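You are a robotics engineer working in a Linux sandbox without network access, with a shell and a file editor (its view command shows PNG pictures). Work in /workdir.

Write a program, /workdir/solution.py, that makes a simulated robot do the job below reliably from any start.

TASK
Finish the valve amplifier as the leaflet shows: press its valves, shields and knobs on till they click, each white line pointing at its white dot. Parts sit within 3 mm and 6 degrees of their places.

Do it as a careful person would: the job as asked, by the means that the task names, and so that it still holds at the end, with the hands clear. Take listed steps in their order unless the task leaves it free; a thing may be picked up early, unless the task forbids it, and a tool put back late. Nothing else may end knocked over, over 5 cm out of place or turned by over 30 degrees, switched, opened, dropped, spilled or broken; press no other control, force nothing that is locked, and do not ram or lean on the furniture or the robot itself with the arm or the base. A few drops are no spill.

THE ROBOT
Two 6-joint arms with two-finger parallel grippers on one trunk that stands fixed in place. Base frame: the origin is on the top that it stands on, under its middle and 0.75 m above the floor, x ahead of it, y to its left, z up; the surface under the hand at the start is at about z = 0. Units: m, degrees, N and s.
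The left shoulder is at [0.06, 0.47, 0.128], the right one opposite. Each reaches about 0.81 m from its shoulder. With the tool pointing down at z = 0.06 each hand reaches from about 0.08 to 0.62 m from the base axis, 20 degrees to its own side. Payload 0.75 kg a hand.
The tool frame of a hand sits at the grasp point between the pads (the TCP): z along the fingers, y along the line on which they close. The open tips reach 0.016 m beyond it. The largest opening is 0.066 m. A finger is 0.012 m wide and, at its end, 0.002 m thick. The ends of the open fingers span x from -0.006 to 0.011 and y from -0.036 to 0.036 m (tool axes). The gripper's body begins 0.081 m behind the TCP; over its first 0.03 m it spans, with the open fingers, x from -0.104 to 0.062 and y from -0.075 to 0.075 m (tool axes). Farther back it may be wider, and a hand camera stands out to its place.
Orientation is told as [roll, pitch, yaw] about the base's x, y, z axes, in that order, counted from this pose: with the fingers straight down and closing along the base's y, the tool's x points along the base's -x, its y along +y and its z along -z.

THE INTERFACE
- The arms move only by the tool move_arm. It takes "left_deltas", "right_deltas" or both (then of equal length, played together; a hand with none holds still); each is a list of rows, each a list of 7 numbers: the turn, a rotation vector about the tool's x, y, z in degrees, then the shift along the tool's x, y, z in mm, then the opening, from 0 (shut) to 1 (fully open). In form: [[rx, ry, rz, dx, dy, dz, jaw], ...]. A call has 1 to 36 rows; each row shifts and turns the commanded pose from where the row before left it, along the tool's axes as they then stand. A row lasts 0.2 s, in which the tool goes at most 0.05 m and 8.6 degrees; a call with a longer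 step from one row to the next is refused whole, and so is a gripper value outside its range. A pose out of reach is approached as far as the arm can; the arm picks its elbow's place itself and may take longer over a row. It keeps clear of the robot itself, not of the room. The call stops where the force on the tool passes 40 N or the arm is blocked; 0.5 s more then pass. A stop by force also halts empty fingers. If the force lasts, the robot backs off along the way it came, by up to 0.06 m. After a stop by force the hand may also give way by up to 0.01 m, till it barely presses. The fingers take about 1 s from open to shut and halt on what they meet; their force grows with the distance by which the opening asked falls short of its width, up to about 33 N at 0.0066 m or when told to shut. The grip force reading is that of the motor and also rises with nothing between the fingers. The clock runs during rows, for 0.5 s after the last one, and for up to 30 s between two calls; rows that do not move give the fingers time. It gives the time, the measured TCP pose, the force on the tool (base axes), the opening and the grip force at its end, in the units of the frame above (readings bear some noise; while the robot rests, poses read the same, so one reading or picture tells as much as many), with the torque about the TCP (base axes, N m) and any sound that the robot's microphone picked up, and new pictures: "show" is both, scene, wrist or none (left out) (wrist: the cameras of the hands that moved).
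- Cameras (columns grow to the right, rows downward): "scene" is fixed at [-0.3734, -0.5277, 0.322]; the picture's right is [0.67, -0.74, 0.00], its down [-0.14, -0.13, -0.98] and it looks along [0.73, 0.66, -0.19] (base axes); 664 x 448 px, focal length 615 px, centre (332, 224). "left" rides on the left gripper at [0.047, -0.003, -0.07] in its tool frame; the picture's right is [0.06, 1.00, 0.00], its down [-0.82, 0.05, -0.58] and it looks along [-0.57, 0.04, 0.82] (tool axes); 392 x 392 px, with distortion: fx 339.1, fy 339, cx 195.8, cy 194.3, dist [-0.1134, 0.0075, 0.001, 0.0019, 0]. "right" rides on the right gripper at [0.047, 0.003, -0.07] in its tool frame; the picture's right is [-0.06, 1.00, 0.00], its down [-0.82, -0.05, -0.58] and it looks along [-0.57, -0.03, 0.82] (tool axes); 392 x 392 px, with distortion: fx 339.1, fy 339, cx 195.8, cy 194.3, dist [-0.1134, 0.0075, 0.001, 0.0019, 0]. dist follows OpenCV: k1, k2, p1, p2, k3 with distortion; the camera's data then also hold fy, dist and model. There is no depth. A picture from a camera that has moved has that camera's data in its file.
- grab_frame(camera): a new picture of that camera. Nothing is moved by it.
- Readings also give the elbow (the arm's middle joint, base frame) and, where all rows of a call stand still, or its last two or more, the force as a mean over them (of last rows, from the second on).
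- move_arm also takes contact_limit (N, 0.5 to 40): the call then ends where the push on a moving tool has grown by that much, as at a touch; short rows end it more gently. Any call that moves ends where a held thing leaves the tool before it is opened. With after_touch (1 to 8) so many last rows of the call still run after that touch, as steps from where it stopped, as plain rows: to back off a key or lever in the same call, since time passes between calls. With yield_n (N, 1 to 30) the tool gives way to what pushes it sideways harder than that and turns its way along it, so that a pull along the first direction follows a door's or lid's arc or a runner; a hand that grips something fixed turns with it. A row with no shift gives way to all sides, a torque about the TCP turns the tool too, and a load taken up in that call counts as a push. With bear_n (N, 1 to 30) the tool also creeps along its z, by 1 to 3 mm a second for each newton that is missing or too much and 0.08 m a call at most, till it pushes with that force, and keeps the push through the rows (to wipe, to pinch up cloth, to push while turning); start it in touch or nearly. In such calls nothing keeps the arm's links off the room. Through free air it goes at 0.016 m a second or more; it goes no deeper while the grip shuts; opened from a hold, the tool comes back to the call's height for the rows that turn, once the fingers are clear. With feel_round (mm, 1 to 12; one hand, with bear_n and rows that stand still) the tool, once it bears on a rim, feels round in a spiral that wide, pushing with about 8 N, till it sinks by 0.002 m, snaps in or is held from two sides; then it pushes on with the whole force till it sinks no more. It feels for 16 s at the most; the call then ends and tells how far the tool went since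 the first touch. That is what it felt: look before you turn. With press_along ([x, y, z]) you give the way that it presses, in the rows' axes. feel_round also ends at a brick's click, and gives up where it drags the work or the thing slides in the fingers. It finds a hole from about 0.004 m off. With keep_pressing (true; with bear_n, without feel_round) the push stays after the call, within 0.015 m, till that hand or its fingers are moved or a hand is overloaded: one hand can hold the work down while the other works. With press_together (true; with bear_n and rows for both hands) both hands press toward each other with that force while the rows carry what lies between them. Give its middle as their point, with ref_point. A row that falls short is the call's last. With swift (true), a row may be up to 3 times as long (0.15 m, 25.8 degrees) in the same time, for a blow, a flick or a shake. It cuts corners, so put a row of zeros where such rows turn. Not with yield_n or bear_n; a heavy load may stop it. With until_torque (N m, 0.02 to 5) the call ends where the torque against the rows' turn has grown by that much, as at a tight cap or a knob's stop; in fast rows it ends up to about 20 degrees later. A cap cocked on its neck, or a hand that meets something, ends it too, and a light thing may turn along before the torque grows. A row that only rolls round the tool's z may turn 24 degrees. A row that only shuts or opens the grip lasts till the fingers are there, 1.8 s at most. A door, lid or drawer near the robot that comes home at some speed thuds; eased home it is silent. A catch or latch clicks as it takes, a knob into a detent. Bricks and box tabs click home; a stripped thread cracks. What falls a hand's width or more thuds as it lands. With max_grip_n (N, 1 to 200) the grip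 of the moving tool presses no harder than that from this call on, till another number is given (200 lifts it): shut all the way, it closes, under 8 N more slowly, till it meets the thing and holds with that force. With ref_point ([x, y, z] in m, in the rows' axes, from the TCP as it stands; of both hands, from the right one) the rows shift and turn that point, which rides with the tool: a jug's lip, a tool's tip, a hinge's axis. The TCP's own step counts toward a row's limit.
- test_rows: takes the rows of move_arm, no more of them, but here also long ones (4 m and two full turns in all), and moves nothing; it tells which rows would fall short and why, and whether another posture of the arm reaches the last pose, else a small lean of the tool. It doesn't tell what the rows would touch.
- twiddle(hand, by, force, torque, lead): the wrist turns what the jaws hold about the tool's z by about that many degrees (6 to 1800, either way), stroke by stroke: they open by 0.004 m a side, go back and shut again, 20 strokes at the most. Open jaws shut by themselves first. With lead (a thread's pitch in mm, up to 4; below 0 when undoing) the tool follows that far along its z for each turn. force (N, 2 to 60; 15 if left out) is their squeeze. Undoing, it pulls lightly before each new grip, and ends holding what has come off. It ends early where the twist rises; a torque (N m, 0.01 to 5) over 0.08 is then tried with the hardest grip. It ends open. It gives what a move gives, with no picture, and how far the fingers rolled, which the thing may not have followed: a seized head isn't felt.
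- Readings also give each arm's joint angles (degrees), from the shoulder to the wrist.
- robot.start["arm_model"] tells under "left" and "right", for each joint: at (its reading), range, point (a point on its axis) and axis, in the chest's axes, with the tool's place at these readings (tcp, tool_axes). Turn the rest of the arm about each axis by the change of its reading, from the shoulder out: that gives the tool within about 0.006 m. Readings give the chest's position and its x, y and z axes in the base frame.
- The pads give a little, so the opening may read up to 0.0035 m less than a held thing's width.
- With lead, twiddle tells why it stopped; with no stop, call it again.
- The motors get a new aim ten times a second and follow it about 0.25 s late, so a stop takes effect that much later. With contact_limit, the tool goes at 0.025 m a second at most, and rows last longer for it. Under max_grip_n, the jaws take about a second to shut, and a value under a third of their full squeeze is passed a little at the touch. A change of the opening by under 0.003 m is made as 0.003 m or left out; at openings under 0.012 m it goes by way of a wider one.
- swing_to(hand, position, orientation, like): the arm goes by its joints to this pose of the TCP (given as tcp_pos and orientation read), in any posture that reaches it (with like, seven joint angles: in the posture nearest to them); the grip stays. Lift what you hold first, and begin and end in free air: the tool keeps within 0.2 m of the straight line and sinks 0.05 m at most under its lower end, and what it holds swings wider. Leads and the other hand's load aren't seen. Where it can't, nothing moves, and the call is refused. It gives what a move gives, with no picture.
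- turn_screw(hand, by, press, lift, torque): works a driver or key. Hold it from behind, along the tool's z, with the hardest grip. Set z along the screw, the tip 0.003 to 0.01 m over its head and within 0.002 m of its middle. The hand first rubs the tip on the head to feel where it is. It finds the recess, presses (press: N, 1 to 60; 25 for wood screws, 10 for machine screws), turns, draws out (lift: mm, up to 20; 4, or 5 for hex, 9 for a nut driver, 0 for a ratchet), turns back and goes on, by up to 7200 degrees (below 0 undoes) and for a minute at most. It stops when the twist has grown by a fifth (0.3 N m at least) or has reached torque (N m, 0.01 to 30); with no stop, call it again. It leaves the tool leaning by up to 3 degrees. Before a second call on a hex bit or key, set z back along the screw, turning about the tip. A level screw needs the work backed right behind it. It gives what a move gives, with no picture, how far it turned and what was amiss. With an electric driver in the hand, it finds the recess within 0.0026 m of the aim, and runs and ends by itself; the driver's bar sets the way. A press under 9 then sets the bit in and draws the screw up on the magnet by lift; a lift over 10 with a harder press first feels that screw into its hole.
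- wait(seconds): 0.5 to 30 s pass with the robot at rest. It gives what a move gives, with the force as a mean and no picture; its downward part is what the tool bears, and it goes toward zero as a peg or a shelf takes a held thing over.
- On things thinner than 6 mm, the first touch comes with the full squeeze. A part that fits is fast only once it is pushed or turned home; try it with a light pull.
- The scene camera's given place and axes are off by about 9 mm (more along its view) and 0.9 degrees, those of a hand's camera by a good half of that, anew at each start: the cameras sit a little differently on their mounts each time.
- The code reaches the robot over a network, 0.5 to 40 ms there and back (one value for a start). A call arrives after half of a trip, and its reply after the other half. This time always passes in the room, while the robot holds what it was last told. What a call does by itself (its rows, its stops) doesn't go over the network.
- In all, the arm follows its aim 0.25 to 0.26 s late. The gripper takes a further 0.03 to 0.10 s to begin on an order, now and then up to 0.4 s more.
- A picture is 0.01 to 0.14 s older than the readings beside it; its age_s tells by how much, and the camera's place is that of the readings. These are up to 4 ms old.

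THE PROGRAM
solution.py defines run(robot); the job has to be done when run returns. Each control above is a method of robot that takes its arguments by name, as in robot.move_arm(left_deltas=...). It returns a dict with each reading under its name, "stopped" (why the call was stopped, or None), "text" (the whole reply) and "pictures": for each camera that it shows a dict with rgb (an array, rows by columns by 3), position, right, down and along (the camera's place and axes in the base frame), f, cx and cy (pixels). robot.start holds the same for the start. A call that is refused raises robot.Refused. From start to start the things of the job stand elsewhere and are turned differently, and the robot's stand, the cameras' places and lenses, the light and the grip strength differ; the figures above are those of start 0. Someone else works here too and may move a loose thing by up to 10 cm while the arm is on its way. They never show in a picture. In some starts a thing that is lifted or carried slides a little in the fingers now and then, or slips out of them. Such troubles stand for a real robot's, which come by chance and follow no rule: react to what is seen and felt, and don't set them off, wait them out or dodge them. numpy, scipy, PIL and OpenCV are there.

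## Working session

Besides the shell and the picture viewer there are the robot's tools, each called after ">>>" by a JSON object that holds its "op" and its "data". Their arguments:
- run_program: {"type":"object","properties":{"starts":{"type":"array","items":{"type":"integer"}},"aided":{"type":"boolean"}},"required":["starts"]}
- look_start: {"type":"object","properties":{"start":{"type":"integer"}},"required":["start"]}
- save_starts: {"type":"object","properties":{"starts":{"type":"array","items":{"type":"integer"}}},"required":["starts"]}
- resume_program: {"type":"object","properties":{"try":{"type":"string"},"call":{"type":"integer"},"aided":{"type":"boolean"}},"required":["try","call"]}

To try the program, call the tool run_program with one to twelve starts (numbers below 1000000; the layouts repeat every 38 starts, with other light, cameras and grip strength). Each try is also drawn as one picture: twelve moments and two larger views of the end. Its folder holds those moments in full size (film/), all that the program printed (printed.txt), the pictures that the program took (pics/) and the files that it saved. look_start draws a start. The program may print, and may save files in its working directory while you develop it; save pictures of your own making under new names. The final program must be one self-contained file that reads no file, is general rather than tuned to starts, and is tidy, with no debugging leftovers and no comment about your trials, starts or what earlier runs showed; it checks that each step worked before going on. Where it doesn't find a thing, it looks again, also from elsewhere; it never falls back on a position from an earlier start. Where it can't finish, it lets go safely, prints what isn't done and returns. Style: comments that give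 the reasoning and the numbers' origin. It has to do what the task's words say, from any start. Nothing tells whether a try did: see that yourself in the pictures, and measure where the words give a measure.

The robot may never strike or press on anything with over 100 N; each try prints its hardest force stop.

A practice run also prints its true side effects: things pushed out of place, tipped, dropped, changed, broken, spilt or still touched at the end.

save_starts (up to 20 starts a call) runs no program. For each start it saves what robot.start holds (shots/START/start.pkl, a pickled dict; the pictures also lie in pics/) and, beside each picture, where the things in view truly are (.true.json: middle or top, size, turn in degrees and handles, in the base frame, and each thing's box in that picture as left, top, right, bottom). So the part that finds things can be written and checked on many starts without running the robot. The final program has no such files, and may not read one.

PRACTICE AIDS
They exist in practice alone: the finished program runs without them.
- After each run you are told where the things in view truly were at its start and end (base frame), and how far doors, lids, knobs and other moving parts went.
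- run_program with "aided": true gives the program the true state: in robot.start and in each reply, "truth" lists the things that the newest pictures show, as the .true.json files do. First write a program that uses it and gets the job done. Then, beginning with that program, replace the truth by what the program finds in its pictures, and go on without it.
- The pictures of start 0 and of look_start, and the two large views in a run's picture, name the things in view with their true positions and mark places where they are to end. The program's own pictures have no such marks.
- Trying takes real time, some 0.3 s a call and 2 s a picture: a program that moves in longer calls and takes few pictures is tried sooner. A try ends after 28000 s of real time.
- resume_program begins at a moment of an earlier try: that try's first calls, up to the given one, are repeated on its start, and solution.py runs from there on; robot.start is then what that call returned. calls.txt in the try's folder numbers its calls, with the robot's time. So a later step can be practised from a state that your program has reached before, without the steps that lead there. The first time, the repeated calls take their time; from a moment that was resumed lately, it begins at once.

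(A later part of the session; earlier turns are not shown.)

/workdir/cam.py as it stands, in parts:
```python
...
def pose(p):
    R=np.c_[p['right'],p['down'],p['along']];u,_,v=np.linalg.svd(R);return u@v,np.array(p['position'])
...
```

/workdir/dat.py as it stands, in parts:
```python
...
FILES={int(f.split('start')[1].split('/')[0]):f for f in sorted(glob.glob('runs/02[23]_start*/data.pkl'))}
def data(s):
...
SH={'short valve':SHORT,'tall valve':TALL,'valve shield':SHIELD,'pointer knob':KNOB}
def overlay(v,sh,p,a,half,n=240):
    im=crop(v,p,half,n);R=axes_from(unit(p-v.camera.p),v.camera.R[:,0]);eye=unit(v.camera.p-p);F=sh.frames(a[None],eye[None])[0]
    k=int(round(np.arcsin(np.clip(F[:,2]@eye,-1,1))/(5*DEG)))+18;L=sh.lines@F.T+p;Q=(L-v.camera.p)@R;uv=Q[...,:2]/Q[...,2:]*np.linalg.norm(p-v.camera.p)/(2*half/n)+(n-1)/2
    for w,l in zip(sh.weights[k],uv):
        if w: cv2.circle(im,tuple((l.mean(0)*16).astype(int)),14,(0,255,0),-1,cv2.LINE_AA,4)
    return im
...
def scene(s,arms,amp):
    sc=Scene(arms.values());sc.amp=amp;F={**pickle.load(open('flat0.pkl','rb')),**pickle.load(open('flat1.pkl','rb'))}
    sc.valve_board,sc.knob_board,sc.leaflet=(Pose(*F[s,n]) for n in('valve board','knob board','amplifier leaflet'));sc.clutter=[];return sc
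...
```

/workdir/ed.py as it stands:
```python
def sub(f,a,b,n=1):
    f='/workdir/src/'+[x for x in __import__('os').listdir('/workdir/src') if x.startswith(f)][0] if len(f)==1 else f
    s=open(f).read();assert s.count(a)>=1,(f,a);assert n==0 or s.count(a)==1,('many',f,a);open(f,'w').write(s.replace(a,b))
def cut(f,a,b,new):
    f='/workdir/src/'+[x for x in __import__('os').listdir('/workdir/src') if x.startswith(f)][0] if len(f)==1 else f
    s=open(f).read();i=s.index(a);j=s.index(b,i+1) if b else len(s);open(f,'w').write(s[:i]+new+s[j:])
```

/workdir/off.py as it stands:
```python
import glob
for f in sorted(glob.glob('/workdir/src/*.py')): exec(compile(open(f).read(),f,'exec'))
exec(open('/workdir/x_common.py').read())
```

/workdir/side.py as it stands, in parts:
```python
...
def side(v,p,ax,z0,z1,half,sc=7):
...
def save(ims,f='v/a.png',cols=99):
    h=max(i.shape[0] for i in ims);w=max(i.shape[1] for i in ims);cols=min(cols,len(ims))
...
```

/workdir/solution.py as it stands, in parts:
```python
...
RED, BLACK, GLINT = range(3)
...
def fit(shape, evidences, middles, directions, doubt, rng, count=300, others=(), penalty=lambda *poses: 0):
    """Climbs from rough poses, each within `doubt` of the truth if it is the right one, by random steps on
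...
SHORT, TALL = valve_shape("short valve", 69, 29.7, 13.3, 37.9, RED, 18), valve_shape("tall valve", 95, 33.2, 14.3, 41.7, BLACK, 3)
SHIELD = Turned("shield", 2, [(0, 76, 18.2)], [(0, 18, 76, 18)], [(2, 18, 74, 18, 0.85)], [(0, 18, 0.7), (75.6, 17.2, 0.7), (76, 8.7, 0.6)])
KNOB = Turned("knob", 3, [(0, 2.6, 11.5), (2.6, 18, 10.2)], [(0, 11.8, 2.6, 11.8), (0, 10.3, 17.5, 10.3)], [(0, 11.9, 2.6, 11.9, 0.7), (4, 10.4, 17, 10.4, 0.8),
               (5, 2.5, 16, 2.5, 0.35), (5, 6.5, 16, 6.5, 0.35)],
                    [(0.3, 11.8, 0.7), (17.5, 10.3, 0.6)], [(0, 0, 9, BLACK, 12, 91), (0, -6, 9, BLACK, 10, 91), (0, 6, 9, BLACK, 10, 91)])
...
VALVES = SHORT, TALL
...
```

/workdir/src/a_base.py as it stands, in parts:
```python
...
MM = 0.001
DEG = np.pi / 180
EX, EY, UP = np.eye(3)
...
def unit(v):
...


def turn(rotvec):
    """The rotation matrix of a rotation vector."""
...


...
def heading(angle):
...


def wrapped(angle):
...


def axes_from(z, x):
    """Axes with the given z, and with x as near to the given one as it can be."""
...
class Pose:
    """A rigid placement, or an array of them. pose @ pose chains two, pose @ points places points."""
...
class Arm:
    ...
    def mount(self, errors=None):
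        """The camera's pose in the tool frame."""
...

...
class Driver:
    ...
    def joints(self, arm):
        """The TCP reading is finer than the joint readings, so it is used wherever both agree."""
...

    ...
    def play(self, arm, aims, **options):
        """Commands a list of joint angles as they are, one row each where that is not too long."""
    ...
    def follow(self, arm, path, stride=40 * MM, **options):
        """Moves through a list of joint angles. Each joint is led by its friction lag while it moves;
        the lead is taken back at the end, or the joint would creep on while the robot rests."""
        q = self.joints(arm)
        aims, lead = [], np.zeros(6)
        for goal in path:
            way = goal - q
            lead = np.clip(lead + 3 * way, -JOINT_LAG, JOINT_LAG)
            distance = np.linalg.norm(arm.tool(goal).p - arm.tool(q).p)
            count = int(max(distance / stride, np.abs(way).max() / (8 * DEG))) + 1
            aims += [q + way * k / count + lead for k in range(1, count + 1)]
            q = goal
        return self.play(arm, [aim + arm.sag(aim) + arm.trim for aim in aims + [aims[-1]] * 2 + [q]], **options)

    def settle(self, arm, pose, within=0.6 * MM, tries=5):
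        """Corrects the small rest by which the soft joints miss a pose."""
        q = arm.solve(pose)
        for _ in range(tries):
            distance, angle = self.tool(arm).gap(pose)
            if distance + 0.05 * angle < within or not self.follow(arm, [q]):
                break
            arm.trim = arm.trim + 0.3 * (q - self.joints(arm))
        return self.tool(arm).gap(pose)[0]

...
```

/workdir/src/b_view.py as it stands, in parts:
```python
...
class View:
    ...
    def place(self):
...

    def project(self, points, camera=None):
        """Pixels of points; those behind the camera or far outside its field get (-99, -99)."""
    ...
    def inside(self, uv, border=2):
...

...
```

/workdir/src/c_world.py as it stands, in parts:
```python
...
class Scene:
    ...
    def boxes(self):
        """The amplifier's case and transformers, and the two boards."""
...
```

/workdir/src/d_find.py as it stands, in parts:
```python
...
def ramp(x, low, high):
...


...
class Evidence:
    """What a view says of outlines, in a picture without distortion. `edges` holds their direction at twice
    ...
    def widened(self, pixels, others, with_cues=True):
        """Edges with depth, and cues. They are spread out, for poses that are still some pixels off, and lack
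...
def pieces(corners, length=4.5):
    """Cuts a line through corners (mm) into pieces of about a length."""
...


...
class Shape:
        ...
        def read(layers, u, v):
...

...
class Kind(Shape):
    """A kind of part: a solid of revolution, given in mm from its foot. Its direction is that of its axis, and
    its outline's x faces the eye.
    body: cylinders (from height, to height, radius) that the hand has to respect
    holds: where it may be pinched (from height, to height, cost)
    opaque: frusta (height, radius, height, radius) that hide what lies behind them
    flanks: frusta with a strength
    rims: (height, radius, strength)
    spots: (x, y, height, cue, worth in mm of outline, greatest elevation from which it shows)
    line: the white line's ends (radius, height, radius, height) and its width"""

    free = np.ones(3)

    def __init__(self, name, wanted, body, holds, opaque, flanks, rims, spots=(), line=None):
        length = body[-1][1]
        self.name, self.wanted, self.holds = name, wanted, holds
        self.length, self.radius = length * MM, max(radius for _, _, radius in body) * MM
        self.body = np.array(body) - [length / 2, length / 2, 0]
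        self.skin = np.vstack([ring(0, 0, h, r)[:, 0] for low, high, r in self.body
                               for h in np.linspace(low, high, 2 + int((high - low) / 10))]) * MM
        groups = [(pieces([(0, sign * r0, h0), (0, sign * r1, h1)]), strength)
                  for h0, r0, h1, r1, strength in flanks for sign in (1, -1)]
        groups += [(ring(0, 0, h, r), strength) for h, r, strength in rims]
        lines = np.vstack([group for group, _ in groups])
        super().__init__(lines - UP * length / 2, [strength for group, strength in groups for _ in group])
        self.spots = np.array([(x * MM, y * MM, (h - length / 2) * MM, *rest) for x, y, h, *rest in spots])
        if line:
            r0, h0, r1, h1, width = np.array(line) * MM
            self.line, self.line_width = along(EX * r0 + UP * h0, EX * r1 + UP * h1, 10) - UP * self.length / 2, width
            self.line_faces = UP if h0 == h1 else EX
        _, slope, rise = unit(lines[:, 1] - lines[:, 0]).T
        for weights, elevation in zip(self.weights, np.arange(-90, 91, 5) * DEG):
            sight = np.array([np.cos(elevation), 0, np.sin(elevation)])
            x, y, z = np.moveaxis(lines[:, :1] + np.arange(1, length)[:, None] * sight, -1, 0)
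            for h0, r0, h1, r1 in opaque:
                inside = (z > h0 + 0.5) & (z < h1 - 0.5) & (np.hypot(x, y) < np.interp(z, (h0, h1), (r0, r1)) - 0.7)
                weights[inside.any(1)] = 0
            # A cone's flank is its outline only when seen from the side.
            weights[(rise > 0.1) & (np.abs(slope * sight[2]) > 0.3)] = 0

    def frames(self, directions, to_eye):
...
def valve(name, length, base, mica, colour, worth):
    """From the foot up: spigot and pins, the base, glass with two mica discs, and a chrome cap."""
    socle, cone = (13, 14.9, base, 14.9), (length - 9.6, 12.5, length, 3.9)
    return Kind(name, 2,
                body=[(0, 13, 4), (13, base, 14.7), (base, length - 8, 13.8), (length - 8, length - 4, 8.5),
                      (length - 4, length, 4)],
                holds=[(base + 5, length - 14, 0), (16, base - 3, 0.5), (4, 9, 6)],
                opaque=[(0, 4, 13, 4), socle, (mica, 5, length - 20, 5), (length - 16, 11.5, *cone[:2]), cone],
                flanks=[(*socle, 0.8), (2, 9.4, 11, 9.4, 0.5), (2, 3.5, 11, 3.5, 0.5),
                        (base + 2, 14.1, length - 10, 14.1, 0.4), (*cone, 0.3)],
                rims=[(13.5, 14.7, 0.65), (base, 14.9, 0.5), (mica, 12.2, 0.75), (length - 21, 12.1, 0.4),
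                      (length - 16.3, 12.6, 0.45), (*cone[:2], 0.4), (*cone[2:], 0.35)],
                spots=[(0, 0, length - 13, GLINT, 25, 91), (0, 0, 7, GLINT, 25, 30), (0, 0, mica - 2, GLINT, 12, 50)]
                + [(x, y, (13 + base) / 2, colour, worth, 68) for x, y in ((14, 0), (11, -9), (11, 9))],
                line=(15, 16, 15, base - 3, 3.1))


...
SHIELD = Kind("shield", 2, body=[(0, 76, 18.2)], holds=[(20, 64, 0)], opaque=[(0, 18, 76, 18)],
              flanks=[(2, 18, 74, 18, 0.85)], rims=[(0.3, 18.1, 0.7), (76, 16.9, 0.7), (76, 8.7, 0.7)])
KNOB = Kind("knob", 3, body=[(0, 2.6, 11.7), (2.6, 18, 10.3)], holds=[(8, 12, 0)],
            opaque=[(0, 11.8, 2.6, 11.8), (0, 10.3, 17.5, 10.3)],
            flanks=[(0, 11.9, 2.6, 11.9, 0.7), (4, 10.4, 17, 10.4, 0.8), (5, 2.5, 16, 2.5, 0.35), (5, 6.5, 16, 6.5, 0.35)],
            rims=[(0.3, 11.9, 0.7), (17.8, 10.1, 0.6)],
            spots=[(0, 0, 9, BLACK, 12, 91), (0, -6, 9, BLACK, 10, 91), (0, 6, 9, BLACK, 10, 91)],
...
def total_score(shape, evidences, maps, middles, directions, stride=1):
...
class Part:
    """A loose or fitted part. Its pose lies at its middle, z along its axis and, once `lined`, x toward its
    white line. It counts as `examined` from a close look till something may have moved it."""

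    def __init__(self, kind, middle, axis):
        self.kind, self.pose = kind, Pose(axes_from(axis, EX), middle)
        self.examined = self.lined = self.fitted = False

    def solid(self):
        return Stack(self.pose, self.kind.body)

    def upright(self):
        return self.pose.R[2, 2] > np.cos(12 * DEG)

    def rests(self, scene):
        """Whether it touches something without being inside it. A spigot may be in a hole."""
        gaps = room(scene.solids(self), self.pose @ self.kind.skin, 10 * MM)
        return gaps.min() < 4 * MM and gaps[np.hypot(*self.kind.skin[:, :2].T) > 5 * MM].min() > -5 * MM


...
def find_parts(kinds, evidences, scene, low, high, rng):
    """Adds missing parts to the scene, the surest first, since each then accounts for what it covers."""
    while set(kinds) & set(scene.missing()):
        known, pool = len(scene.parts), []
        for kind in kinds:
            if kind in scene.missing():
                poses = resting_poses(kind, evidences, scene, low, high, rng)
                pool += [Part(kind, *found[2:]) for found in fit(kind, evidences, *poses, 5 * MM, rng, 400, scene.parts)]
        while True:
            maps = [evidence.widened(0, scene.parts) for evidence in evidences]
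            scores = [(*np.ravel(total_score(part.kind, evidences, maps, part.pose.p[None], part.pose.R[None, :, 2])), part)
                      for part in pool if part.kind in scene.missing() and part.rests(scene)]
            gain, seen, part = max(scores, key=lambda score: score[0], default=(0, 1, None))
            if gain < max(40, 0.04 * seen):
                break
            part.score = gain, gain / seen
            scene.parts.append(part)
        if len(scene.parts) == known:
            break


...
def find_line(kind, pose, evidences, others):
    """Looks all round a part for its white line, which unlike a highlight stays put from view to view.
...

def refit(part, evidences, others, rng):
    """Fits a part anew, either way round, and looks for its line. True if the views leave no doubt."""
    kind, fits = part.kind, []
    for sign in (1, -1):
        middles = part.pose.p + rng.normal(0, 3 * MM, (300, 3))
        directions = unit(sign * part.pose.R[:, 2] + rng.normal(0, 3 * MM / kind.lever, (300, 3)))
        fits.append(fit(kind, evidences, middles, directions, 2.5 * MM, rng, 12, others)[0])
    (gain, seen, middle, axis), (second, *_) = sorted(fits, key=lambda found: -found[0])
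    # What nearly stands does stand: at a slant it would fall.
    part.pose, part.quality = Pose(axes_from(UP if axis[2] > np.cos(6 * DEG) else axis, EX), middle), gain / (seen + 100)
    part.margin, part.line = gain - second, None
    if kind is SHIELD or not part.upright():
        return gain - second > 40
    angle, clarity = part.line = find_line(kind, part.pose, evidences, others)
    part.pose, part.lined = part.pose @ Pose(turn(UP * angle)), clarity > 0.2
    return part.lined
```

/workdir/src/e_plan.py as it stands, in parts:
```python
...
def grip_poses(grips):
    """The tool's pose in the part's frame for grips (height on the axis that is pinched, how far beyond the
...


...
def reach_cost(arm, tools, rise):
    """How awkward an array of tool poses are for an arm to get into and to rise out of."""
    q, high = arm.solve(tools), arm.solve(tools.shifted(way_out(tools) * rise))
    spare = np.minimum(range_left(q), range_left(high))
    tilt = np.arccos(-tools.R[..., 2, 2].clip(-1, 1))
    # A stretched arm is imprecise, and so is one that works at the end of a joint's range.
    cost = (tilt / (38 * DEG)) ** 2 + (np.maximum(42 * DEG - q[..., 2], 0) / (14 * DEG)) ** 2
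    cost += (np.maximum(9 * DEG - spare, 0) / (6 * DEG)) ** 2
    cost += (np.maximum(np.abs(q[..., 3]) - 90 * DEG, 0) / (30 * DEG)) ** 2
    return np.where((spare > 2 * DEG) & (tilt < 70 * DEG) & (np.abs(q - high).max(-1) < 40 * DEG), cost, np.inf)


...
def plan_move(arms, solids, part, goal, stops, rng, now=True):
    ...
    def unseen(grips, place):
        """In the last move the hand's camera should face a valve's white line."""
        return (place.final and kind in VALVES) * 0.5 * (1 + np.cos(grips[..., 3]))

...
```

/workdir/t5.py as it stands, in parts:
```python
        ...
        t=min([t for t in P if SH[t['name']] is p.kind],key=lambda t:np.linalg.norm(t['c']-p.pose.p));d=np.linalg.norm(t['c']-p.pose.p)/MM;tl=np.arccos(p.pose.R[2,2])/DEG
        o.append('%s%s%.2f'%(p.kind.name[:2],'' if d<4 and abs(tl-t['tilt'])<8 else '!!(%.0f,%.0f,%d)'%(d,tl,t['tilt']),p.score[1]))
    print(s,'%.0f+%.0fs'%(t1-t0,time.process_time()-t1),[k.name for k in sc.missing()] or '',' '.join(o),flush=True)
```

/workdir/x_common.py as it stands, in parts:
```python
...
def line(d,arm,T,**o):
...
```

```bash
cd /workdir; export OMP_NUM_THREADS=1 OPENBLAS_NUM_THREADS=1; cat > t19.py <<'E'
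import sys
exec(open('dat.py').read())
rng=np.random.default_rng(0);ims=[]
for s,name in((12,'tall valve'),(23,'valve shield'),(7,'pointer knob'),(1,'pointer knob')):
    arms,amp,V,P,T=data(s);sc=scene(s,arms,amp);V=[v for v in V if v.tag=='survey']
    for t in P:
        if t['name']!=name or t['tilt']<45: continue
        W=[v for v in V if v.inside(v.project(t['c']),15)];E=[Evidence(v,sc.boxes()) for v in W[:10]];k=SH[name]
        m=t['c']+rng.normal(0,2*MM,(2000,3));d=unit(heading(rng.uniform(0,7,2000))+UP*rng.normal(0,.1,(2000,1)))
        g,se,m,d=fit(k,E,m,d,3*MM,rng,40)[0];p=Part(k,m,d)
        print(s,name,t['c'].round(3),'dy %.2f'%(t['c'][1]-amp.p[1]),len(W),'gain %.0f seen %.0f'%(g,se),((m-t['c'])/MM).round(1),p.rests(sc))
        ims+=[overlay(v,k,m,d,.07 if k is not KNOB else .03,160) for v in (W*3)[:8]]
save(ims,8)
E
sed -n 1,30p side.py; python3 t19.py
```

```text
exec(open('off.py').read())
def side(v,p,ax,z0,z1,half,sc=7):
    n=unit(np.cross(ax,v.camera.p-p));zs=np.arange(z1,z0,-1/sc);rs=np.arange(-half,half,1/sc)
    P=p+zs[:,None,None]*MM*ax+rs[None,:,None]*MM*n
    im=cv2.remap(v.rgb,v.project(P).astype(np.float32),None,cv2.INTER_CUBIC)
    im=np.clip(255*(np.clip(im,0,255)/255)**0.7,0,255).astype(np.uint8).copy()
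    for z in range(int(np.ceil(z0/5))*5,int(z1),5):
        y=int((z1-z)*sc);cv2.line(im,(0,y),(8,y),(0,255,255),1);cv2.line(im,(int(half*sc)-3,y),(int(half*sc)+3,y),(0,255,255),1)
        if z%10==0: cv2.putText(im,str(z),(10,y+4),0,0.4,(0,255,255),1)
    for r in range(-int(half/5)*5,int(half)+1,5): cv2.line(im,(int((r+half)*sc),len(im)-10),(int((r+half)*sc),len(im)),(0,255,255),1)
    return im
def load(f):
    D=pickle.load(open(f,'rb'));arms=aload(D['arms'])
    return arms,Pose(*D['amp']),[vload(arms,v) for v in D['V']]
def save(ims,f='v/a.png',cols=99):
    h=max(i.shape[0] for i in ims);w=max(i.shape[1] for i in ims);cols=min(cols,len(ims))
    if cols<len(ims): ims=[np.pad(i,((0,0),(0,w-i.shape[1]),(0,0))) for i in ims]
    ims=[np.pad(i,((0,h-i.shape[0]),(0,0),(0,0))) for i in ims]
    while len(ims)%cols: ims.append(ims[0]*0)
    cv2.imwrite(f,np.vstack([np.hstack(ims[i:i+cols]) for i in range(0,len(ims),cols)])[...,::-1].astype(np.uint8))
12 tall valve [0.362 0.08  0.015] dy 0.13 9 gain 154 seen 1744 [ 1.3 -0.2 -0.8] True
23 valve shield [ 0.26  -0.222  0.026] dy -0.20 11 gain 140 seen 1755 [ 2.1 -1.3 -0.5] True
23 valve shield [ 0.214 -0.276  0.027] dy -0.25 10 gain 470 seen 2122 [ 3.9 -0.2 -0.5] True
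7 pointer knob [ 0.215 -0.135  0.011] dy -0.14 7 gain 62 seen 708 [-0.  -0.2 -0.9] True
1 pointer knob [ 0.291 -0.081  0.011] dy -0.13 11 gain 127 seen 760 [-0.3 -2.4  2.3] TrueTraceback (most recent call last):
  File "/workdir/t19.py", line 13, in <module>
    save(ims,8)
    ~~~~^^^^^^^
  File "<string>", line 20, in save
cv2.error: OpenCV(4.12.0) :-1: error: (-5:Bad argument) in function 'imwrite'
> Overload resolution failed:
>  - Expected 'filename' to be a str or path-like object
>  - Expected 'filename' to be a str or path-like object
```

```bash
cd /workdir; export OMP_NUM_THREADS=1 OPENBLAS_NUM_THREADS=1; sed -i 's/save(ims,8)/save(ims,cols=8)/' t19.py; python3 t19.py >/dev/null
```

```text
(no output)
```

View /workdir/v/a.png

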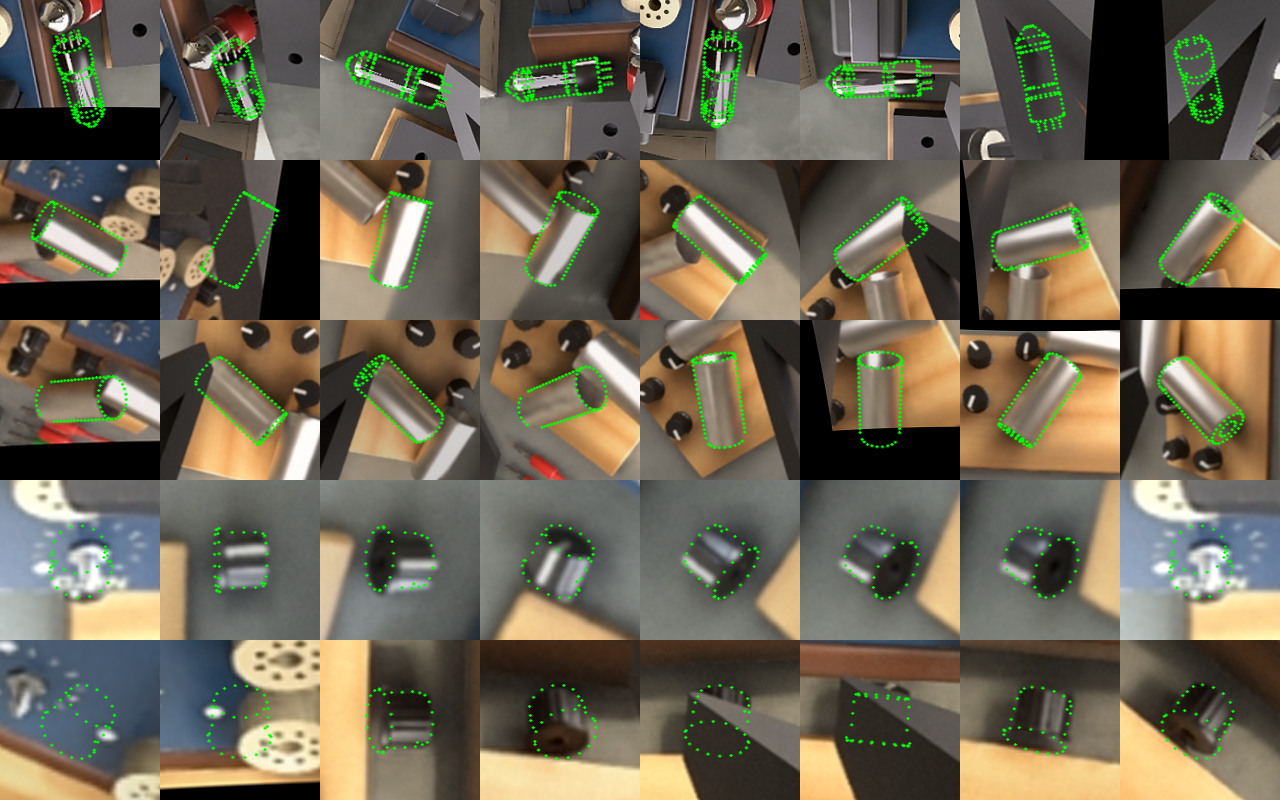

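```bash
cd /workdir; export OMP_NUM_THREADS=1 OPENBLAS_NUM_THREADS=1; python3 - <<'E'
from ed import *
sub('d','''    rims: (height, radius, strength)
''','''    rims: (height, radius, strength)
    grain: (from height, to height, radius, strength) where shading and highlights run along the axis
''')
sub('d','flanks, rims, spots=(), line=None):','flanks, rims, grain, spots=(), line=None):')
sub('d','''        lines = np.vstack([group for group, _ in groups])
''','''        low, high, radius, strength = grain
        groups += [(pieces(radius * heading(angle * DEG) + np.outer([low, high], UP), 9), strength)
                   for angle in (-42, -13, 13, 42)]
        lines = np.vstack([group for group, _ in groups])
''')
sub('d','''                spots=[(0, 0, length - 13, GLINT''','''                grain=(mica + 3, length - 23, 14, 0.3),
                spots=[(0, 0, length - 13, GLINT''')
sub('d','''rims=[(0.3, 18.1, 0.7), (76, 16.9, 0.7), (76, 8.7, 0.7)])''','''rims=[(0.3, 18.1, 0.7), (76, 16.9, 0.7), (76, 8.7, 0.7)],
              grain=(6, 70, 18, 0.4))''')
sub('d',''', (5, 2.5, 16, 2.5, 0.35), (5, 6.5, 16, 6.5, 0.35)],
            rims=[(0.3, 11.9, 0.7), (17.8, 10.1, 0.6)],''','''],
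            rims=[(0.3, 11.9, 0.7), (17.8, 10.1, 0.6)], grain=(5.5, 15, 10.3, 0.4),''')
E
cat off.py | head -20; cat > t20.py <<'E'
import sys
exec(open('dat.py').read())
rng=np.random.default_rng(0);R={}
for s in list(FILES):
    arms,amp,V,P,T=data(s);sc=scene(s,arms,amp);V=[v for v in V if v.tag=='survey'];EE={}
    for t in P:
        k=SH[t['name']];W=[v for v in V if v.inside(v.project(t['c']),15)][:8];E=[EE.get(id(v)) or EE.setdefault(id(v),Evidence(v,sc.boxes())) for v in W]
        m=t['c']+rng.normal(0,1*MM,(500,3));d=heading(rng.uniform(0,7,500))*np.sin(t['tilt']*DEG)+UP*np.cos(t['tilt']*DEG)
        g,se,m,d=fit(k,E,m,d,2*MM,rng,8)[0];maps=[e.widened(0,()) for e in E]
        n=4*len(pieces([(0,0,0),(0,0,{SHORT:4.6,TALL:27,SHIELD:64,KNOB:9.5}[k])],9));w=k.weights.copy();sp=k.spots;k.spots=();k.weights[:,:-n]=0
        a,b=total_score(k,E,maps,m[None],d[None]);k.weights=w;k.spots=sp
        R.setdefault((k.name,t['tilt']>45),[]).append((a[0]/(b[0]+1e-9)+k.strength[-1]/2,g/se))
for k,v in sorted(R.items()): v=np.array(v);print(k,len(v),'grain',np.percentile(v[:,0],[0,20,50,80]).round(2),'q',np.percentile(v[:,1],[0,20,50,80]).round(2))
E
python3 t20.py
```

```text
import glob
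for f in sorted(glob.glob('/workdir/src/*.py')): exec(compile(open(f).read(),f,'exec'))
exec(open('/workdir/x_common.py').read())
('knob', False) 34 grain [-0.02  0.06  0.11  0.15] q [0.13 0.2  0.26 0.3 ]
('knob', True) 5 grain [0.23 0.27 0.36 0.42] q [0.11 0.11 0.24 0.27]
('shield', False) 4 grain [0.11 0.12 0.12 0.14] q [0.28 0.29 0.3  0.31]
('shield', True) 22 grain [0.25 0.32 0.37 0.41] q [0.11 0.23 0.26 0.3 ]
('short valve', False) 8 grain [-0.02 -0.01  0.01  0.04] q [0.21 0.24 0.27 0.3 ]
('short valve', True) 18 grain [-0.02  0.07  0.15  0.24] q [0.12 0.14 0.17 0.2 ]
('tall valve', False) 10 grain [0.09 0.12 0.13 0.13] q [0.15 0.19 0.23 0.24]
('tall valve', True) 16 grain [0.21 0.29 0.37 0.44] q [0.07 0.09 0.11 0.16]
```

```bash
cd /workdir; export OMP_NUM_THREADS=1 OPENBLAS_NUM_THREADS=1; python3 - <<'E'
from ed import *
sub('d','grain=(6, 70, 18, 0.4))','grain=(6, 70, 18, 0.36))')
sub('d','grain=(5.5, 15, 10.3, 0.4)','grain=(5.5, 15, 10.3, 0.36)')
sub('d','grain=(mica + 3, length - 23, 14, 0.3)','grain=(mica + 3, length - 23, 14, 0.36)')
sub('d','''            # A cone's flank is its outline only when seen from the side.
            weights[(rise > 0.1) & (np.abs(slope * sight[2]) > 0.3)] = 0
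''','''            # A cone's flank is its outline only when seen from the side, and the same goes for the grain.
            weights[(rise > 0.1) & (np.abs(slope * sight[2]) > 0.3)] = 0
            weights[(rise > 0.1) & (lines[:, 0, 0] * abs(sight[2]) > 0.75 * lines[:, 0, 0])] = 0
''')
sub('d','''            part.score = gain, gain / seen
''','''            part.quality = gain / seen
''')
sub('d','''    white line. It counts as `examined` from a close look till something may have moved it."""''','''    white line. `quality` tells how well the pictures bear that out."""''')
sub('d','''        self.examined = self.lined = self.fitted = False
''','''        self.lined, self.fitted, self.quality = False, False, 0.0
''')
cut('d','def refit(',None,'''def refit(part, evidences, others, rng):
    """Fits a part anew, either way round, and looks for its line. True if the views leave no doubt."""
    kind = part.kind

    def near(middle, axis, spread):
        middles = middle + rng.normal(0, spread, (2000, 3))
        directions = unit(axis + rng.normal(0, 2 * spread / kind.lever, (2000, 3)))
        return fit(kind, evidences, middles, directions, 3 * MM, rng, 24, others)[0]

    first = near(part.pose.p, part.pose.R[:, 2], 4 * MM)
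    (gain, seen, middle, axis), (second, *_) = sorted([first, near(first[2], -first[3], 2 * MM)], key=lambda found: -found[0])
    # What nearly stands does stand: at a slant it would fall.
    part.pose, part.quality = Pose(axes_from(UP if axis[2] > np.cos(6 * DEG) else axis, EX), middle), gain / (seen + 100)
    part.margin, part.line = gain - second, None  # DEV
    if kind is SHIELD or not part.upright():
        return gain - second > 40
    angle, clarity = find_line(kind, part.pose, evidences, others)
    part.line = angle, clarity  # DEV
    part.pose, part.lined = part.pose @ Pose(turn(UP * angle)), clarity > 0.2
    return part.lined
''')
sub('a','''            arm.trim = arm.trim + 0.3 * (q - self.joints(arm))
''','''            arm.trim = np.clip(arm.trim + 0.3 * (q - self.joints(arm)), -0.3 * DEG, 0.3 * DEG)
''')
sub('a','''            q = goal
        return self.play(''','''            q = goal
            # What settling has taught holds only nearby.
            arm.trim = arm.trim * np.exp(-distance / 0.15)
        return self.play(''')
sub('e','(np.maximum(42 * DEG - q[..., 2], 0) / (14 * DEG)) ** 2','(np.maximum(47 * DEG - q[..., 2], 0) / (9 * DEG)) ** 2')
sub('e','''        return (place.final and kind in VALVES) * 0.5 * (1 + np.cos(grips[..., 3]))''','''        eye = unit(grip_poses(grips).R @ arms[0].mount().p + grip_poses(grips).p - kind.line[0]) if kind in VALVES else 0
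        aside = np.abs(wrapped(grips[..., 3] - np.pi))
        return (place.final and kind in VALVES) * np.minimum((aside / (30 * DEG)) ** 2 + ramp(eye[..., 0], 0.25, 0.1) * 3, 8)''')
E
sed -i 's/part.score\[1\]/p.quality/; s/p.score\[1\]/p.quality/' t5.py; (python3 t5.py 0 > o0.txt 2>&1 &) ; sed -n '/def unseen/,/+3p' src/e_plan.py 2>/dev/null; cat t15.py | head -30
```

```text
exec(open('lg.py').read())
for s,f in logs(25).items():
    D=pickle.load(open(f,'rb'));arms=aload(D['arms']);M=D['M']
    for side in SIDES:
        L=[m for m in M if m['side']==side and m['who']=='go' and m['ok']];a=arms[side]
        E=np.array([m['q1']-m['path'][-1]-m['trim'] for m in L])/DEG;S=np.array([a.sag(m['path'][-1]) for m in L])/DEG;W=np.array([np.sign(m['path'][-1]-(m['path'][-2] if len(m['path'])>1 else m['q0'])) for m in L])
        print(s,side,len(L),'mean',E.mean(0).round(2),'sd',E.std(0).round(2),'dir',(E*W).mean(0).round(2))
    print([ (m['who'],m['q1'].round(2),m['path'][-1].round(2),m['F']) for m in M if not m['ok']])
    if s==3:
      for m in M[-45:]:
        a=arms[m['side']];print(m['who'][:6],m['who2'][:6],'%.1fs'%(m['t1']-m['t0']),'way',((a.tool(m['path'][-1]).p-a.tool(m['q0']).p)/MM).round(0),'miss',((a.tool(m['q1']).p-a.tool(m['path'][-1]).p)/MM).round(1),((m['q1']-m['path'][-1])/DEG).round(2)[1:3],'trim',(m['trim']/DEG).round(2)[1:3])
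```

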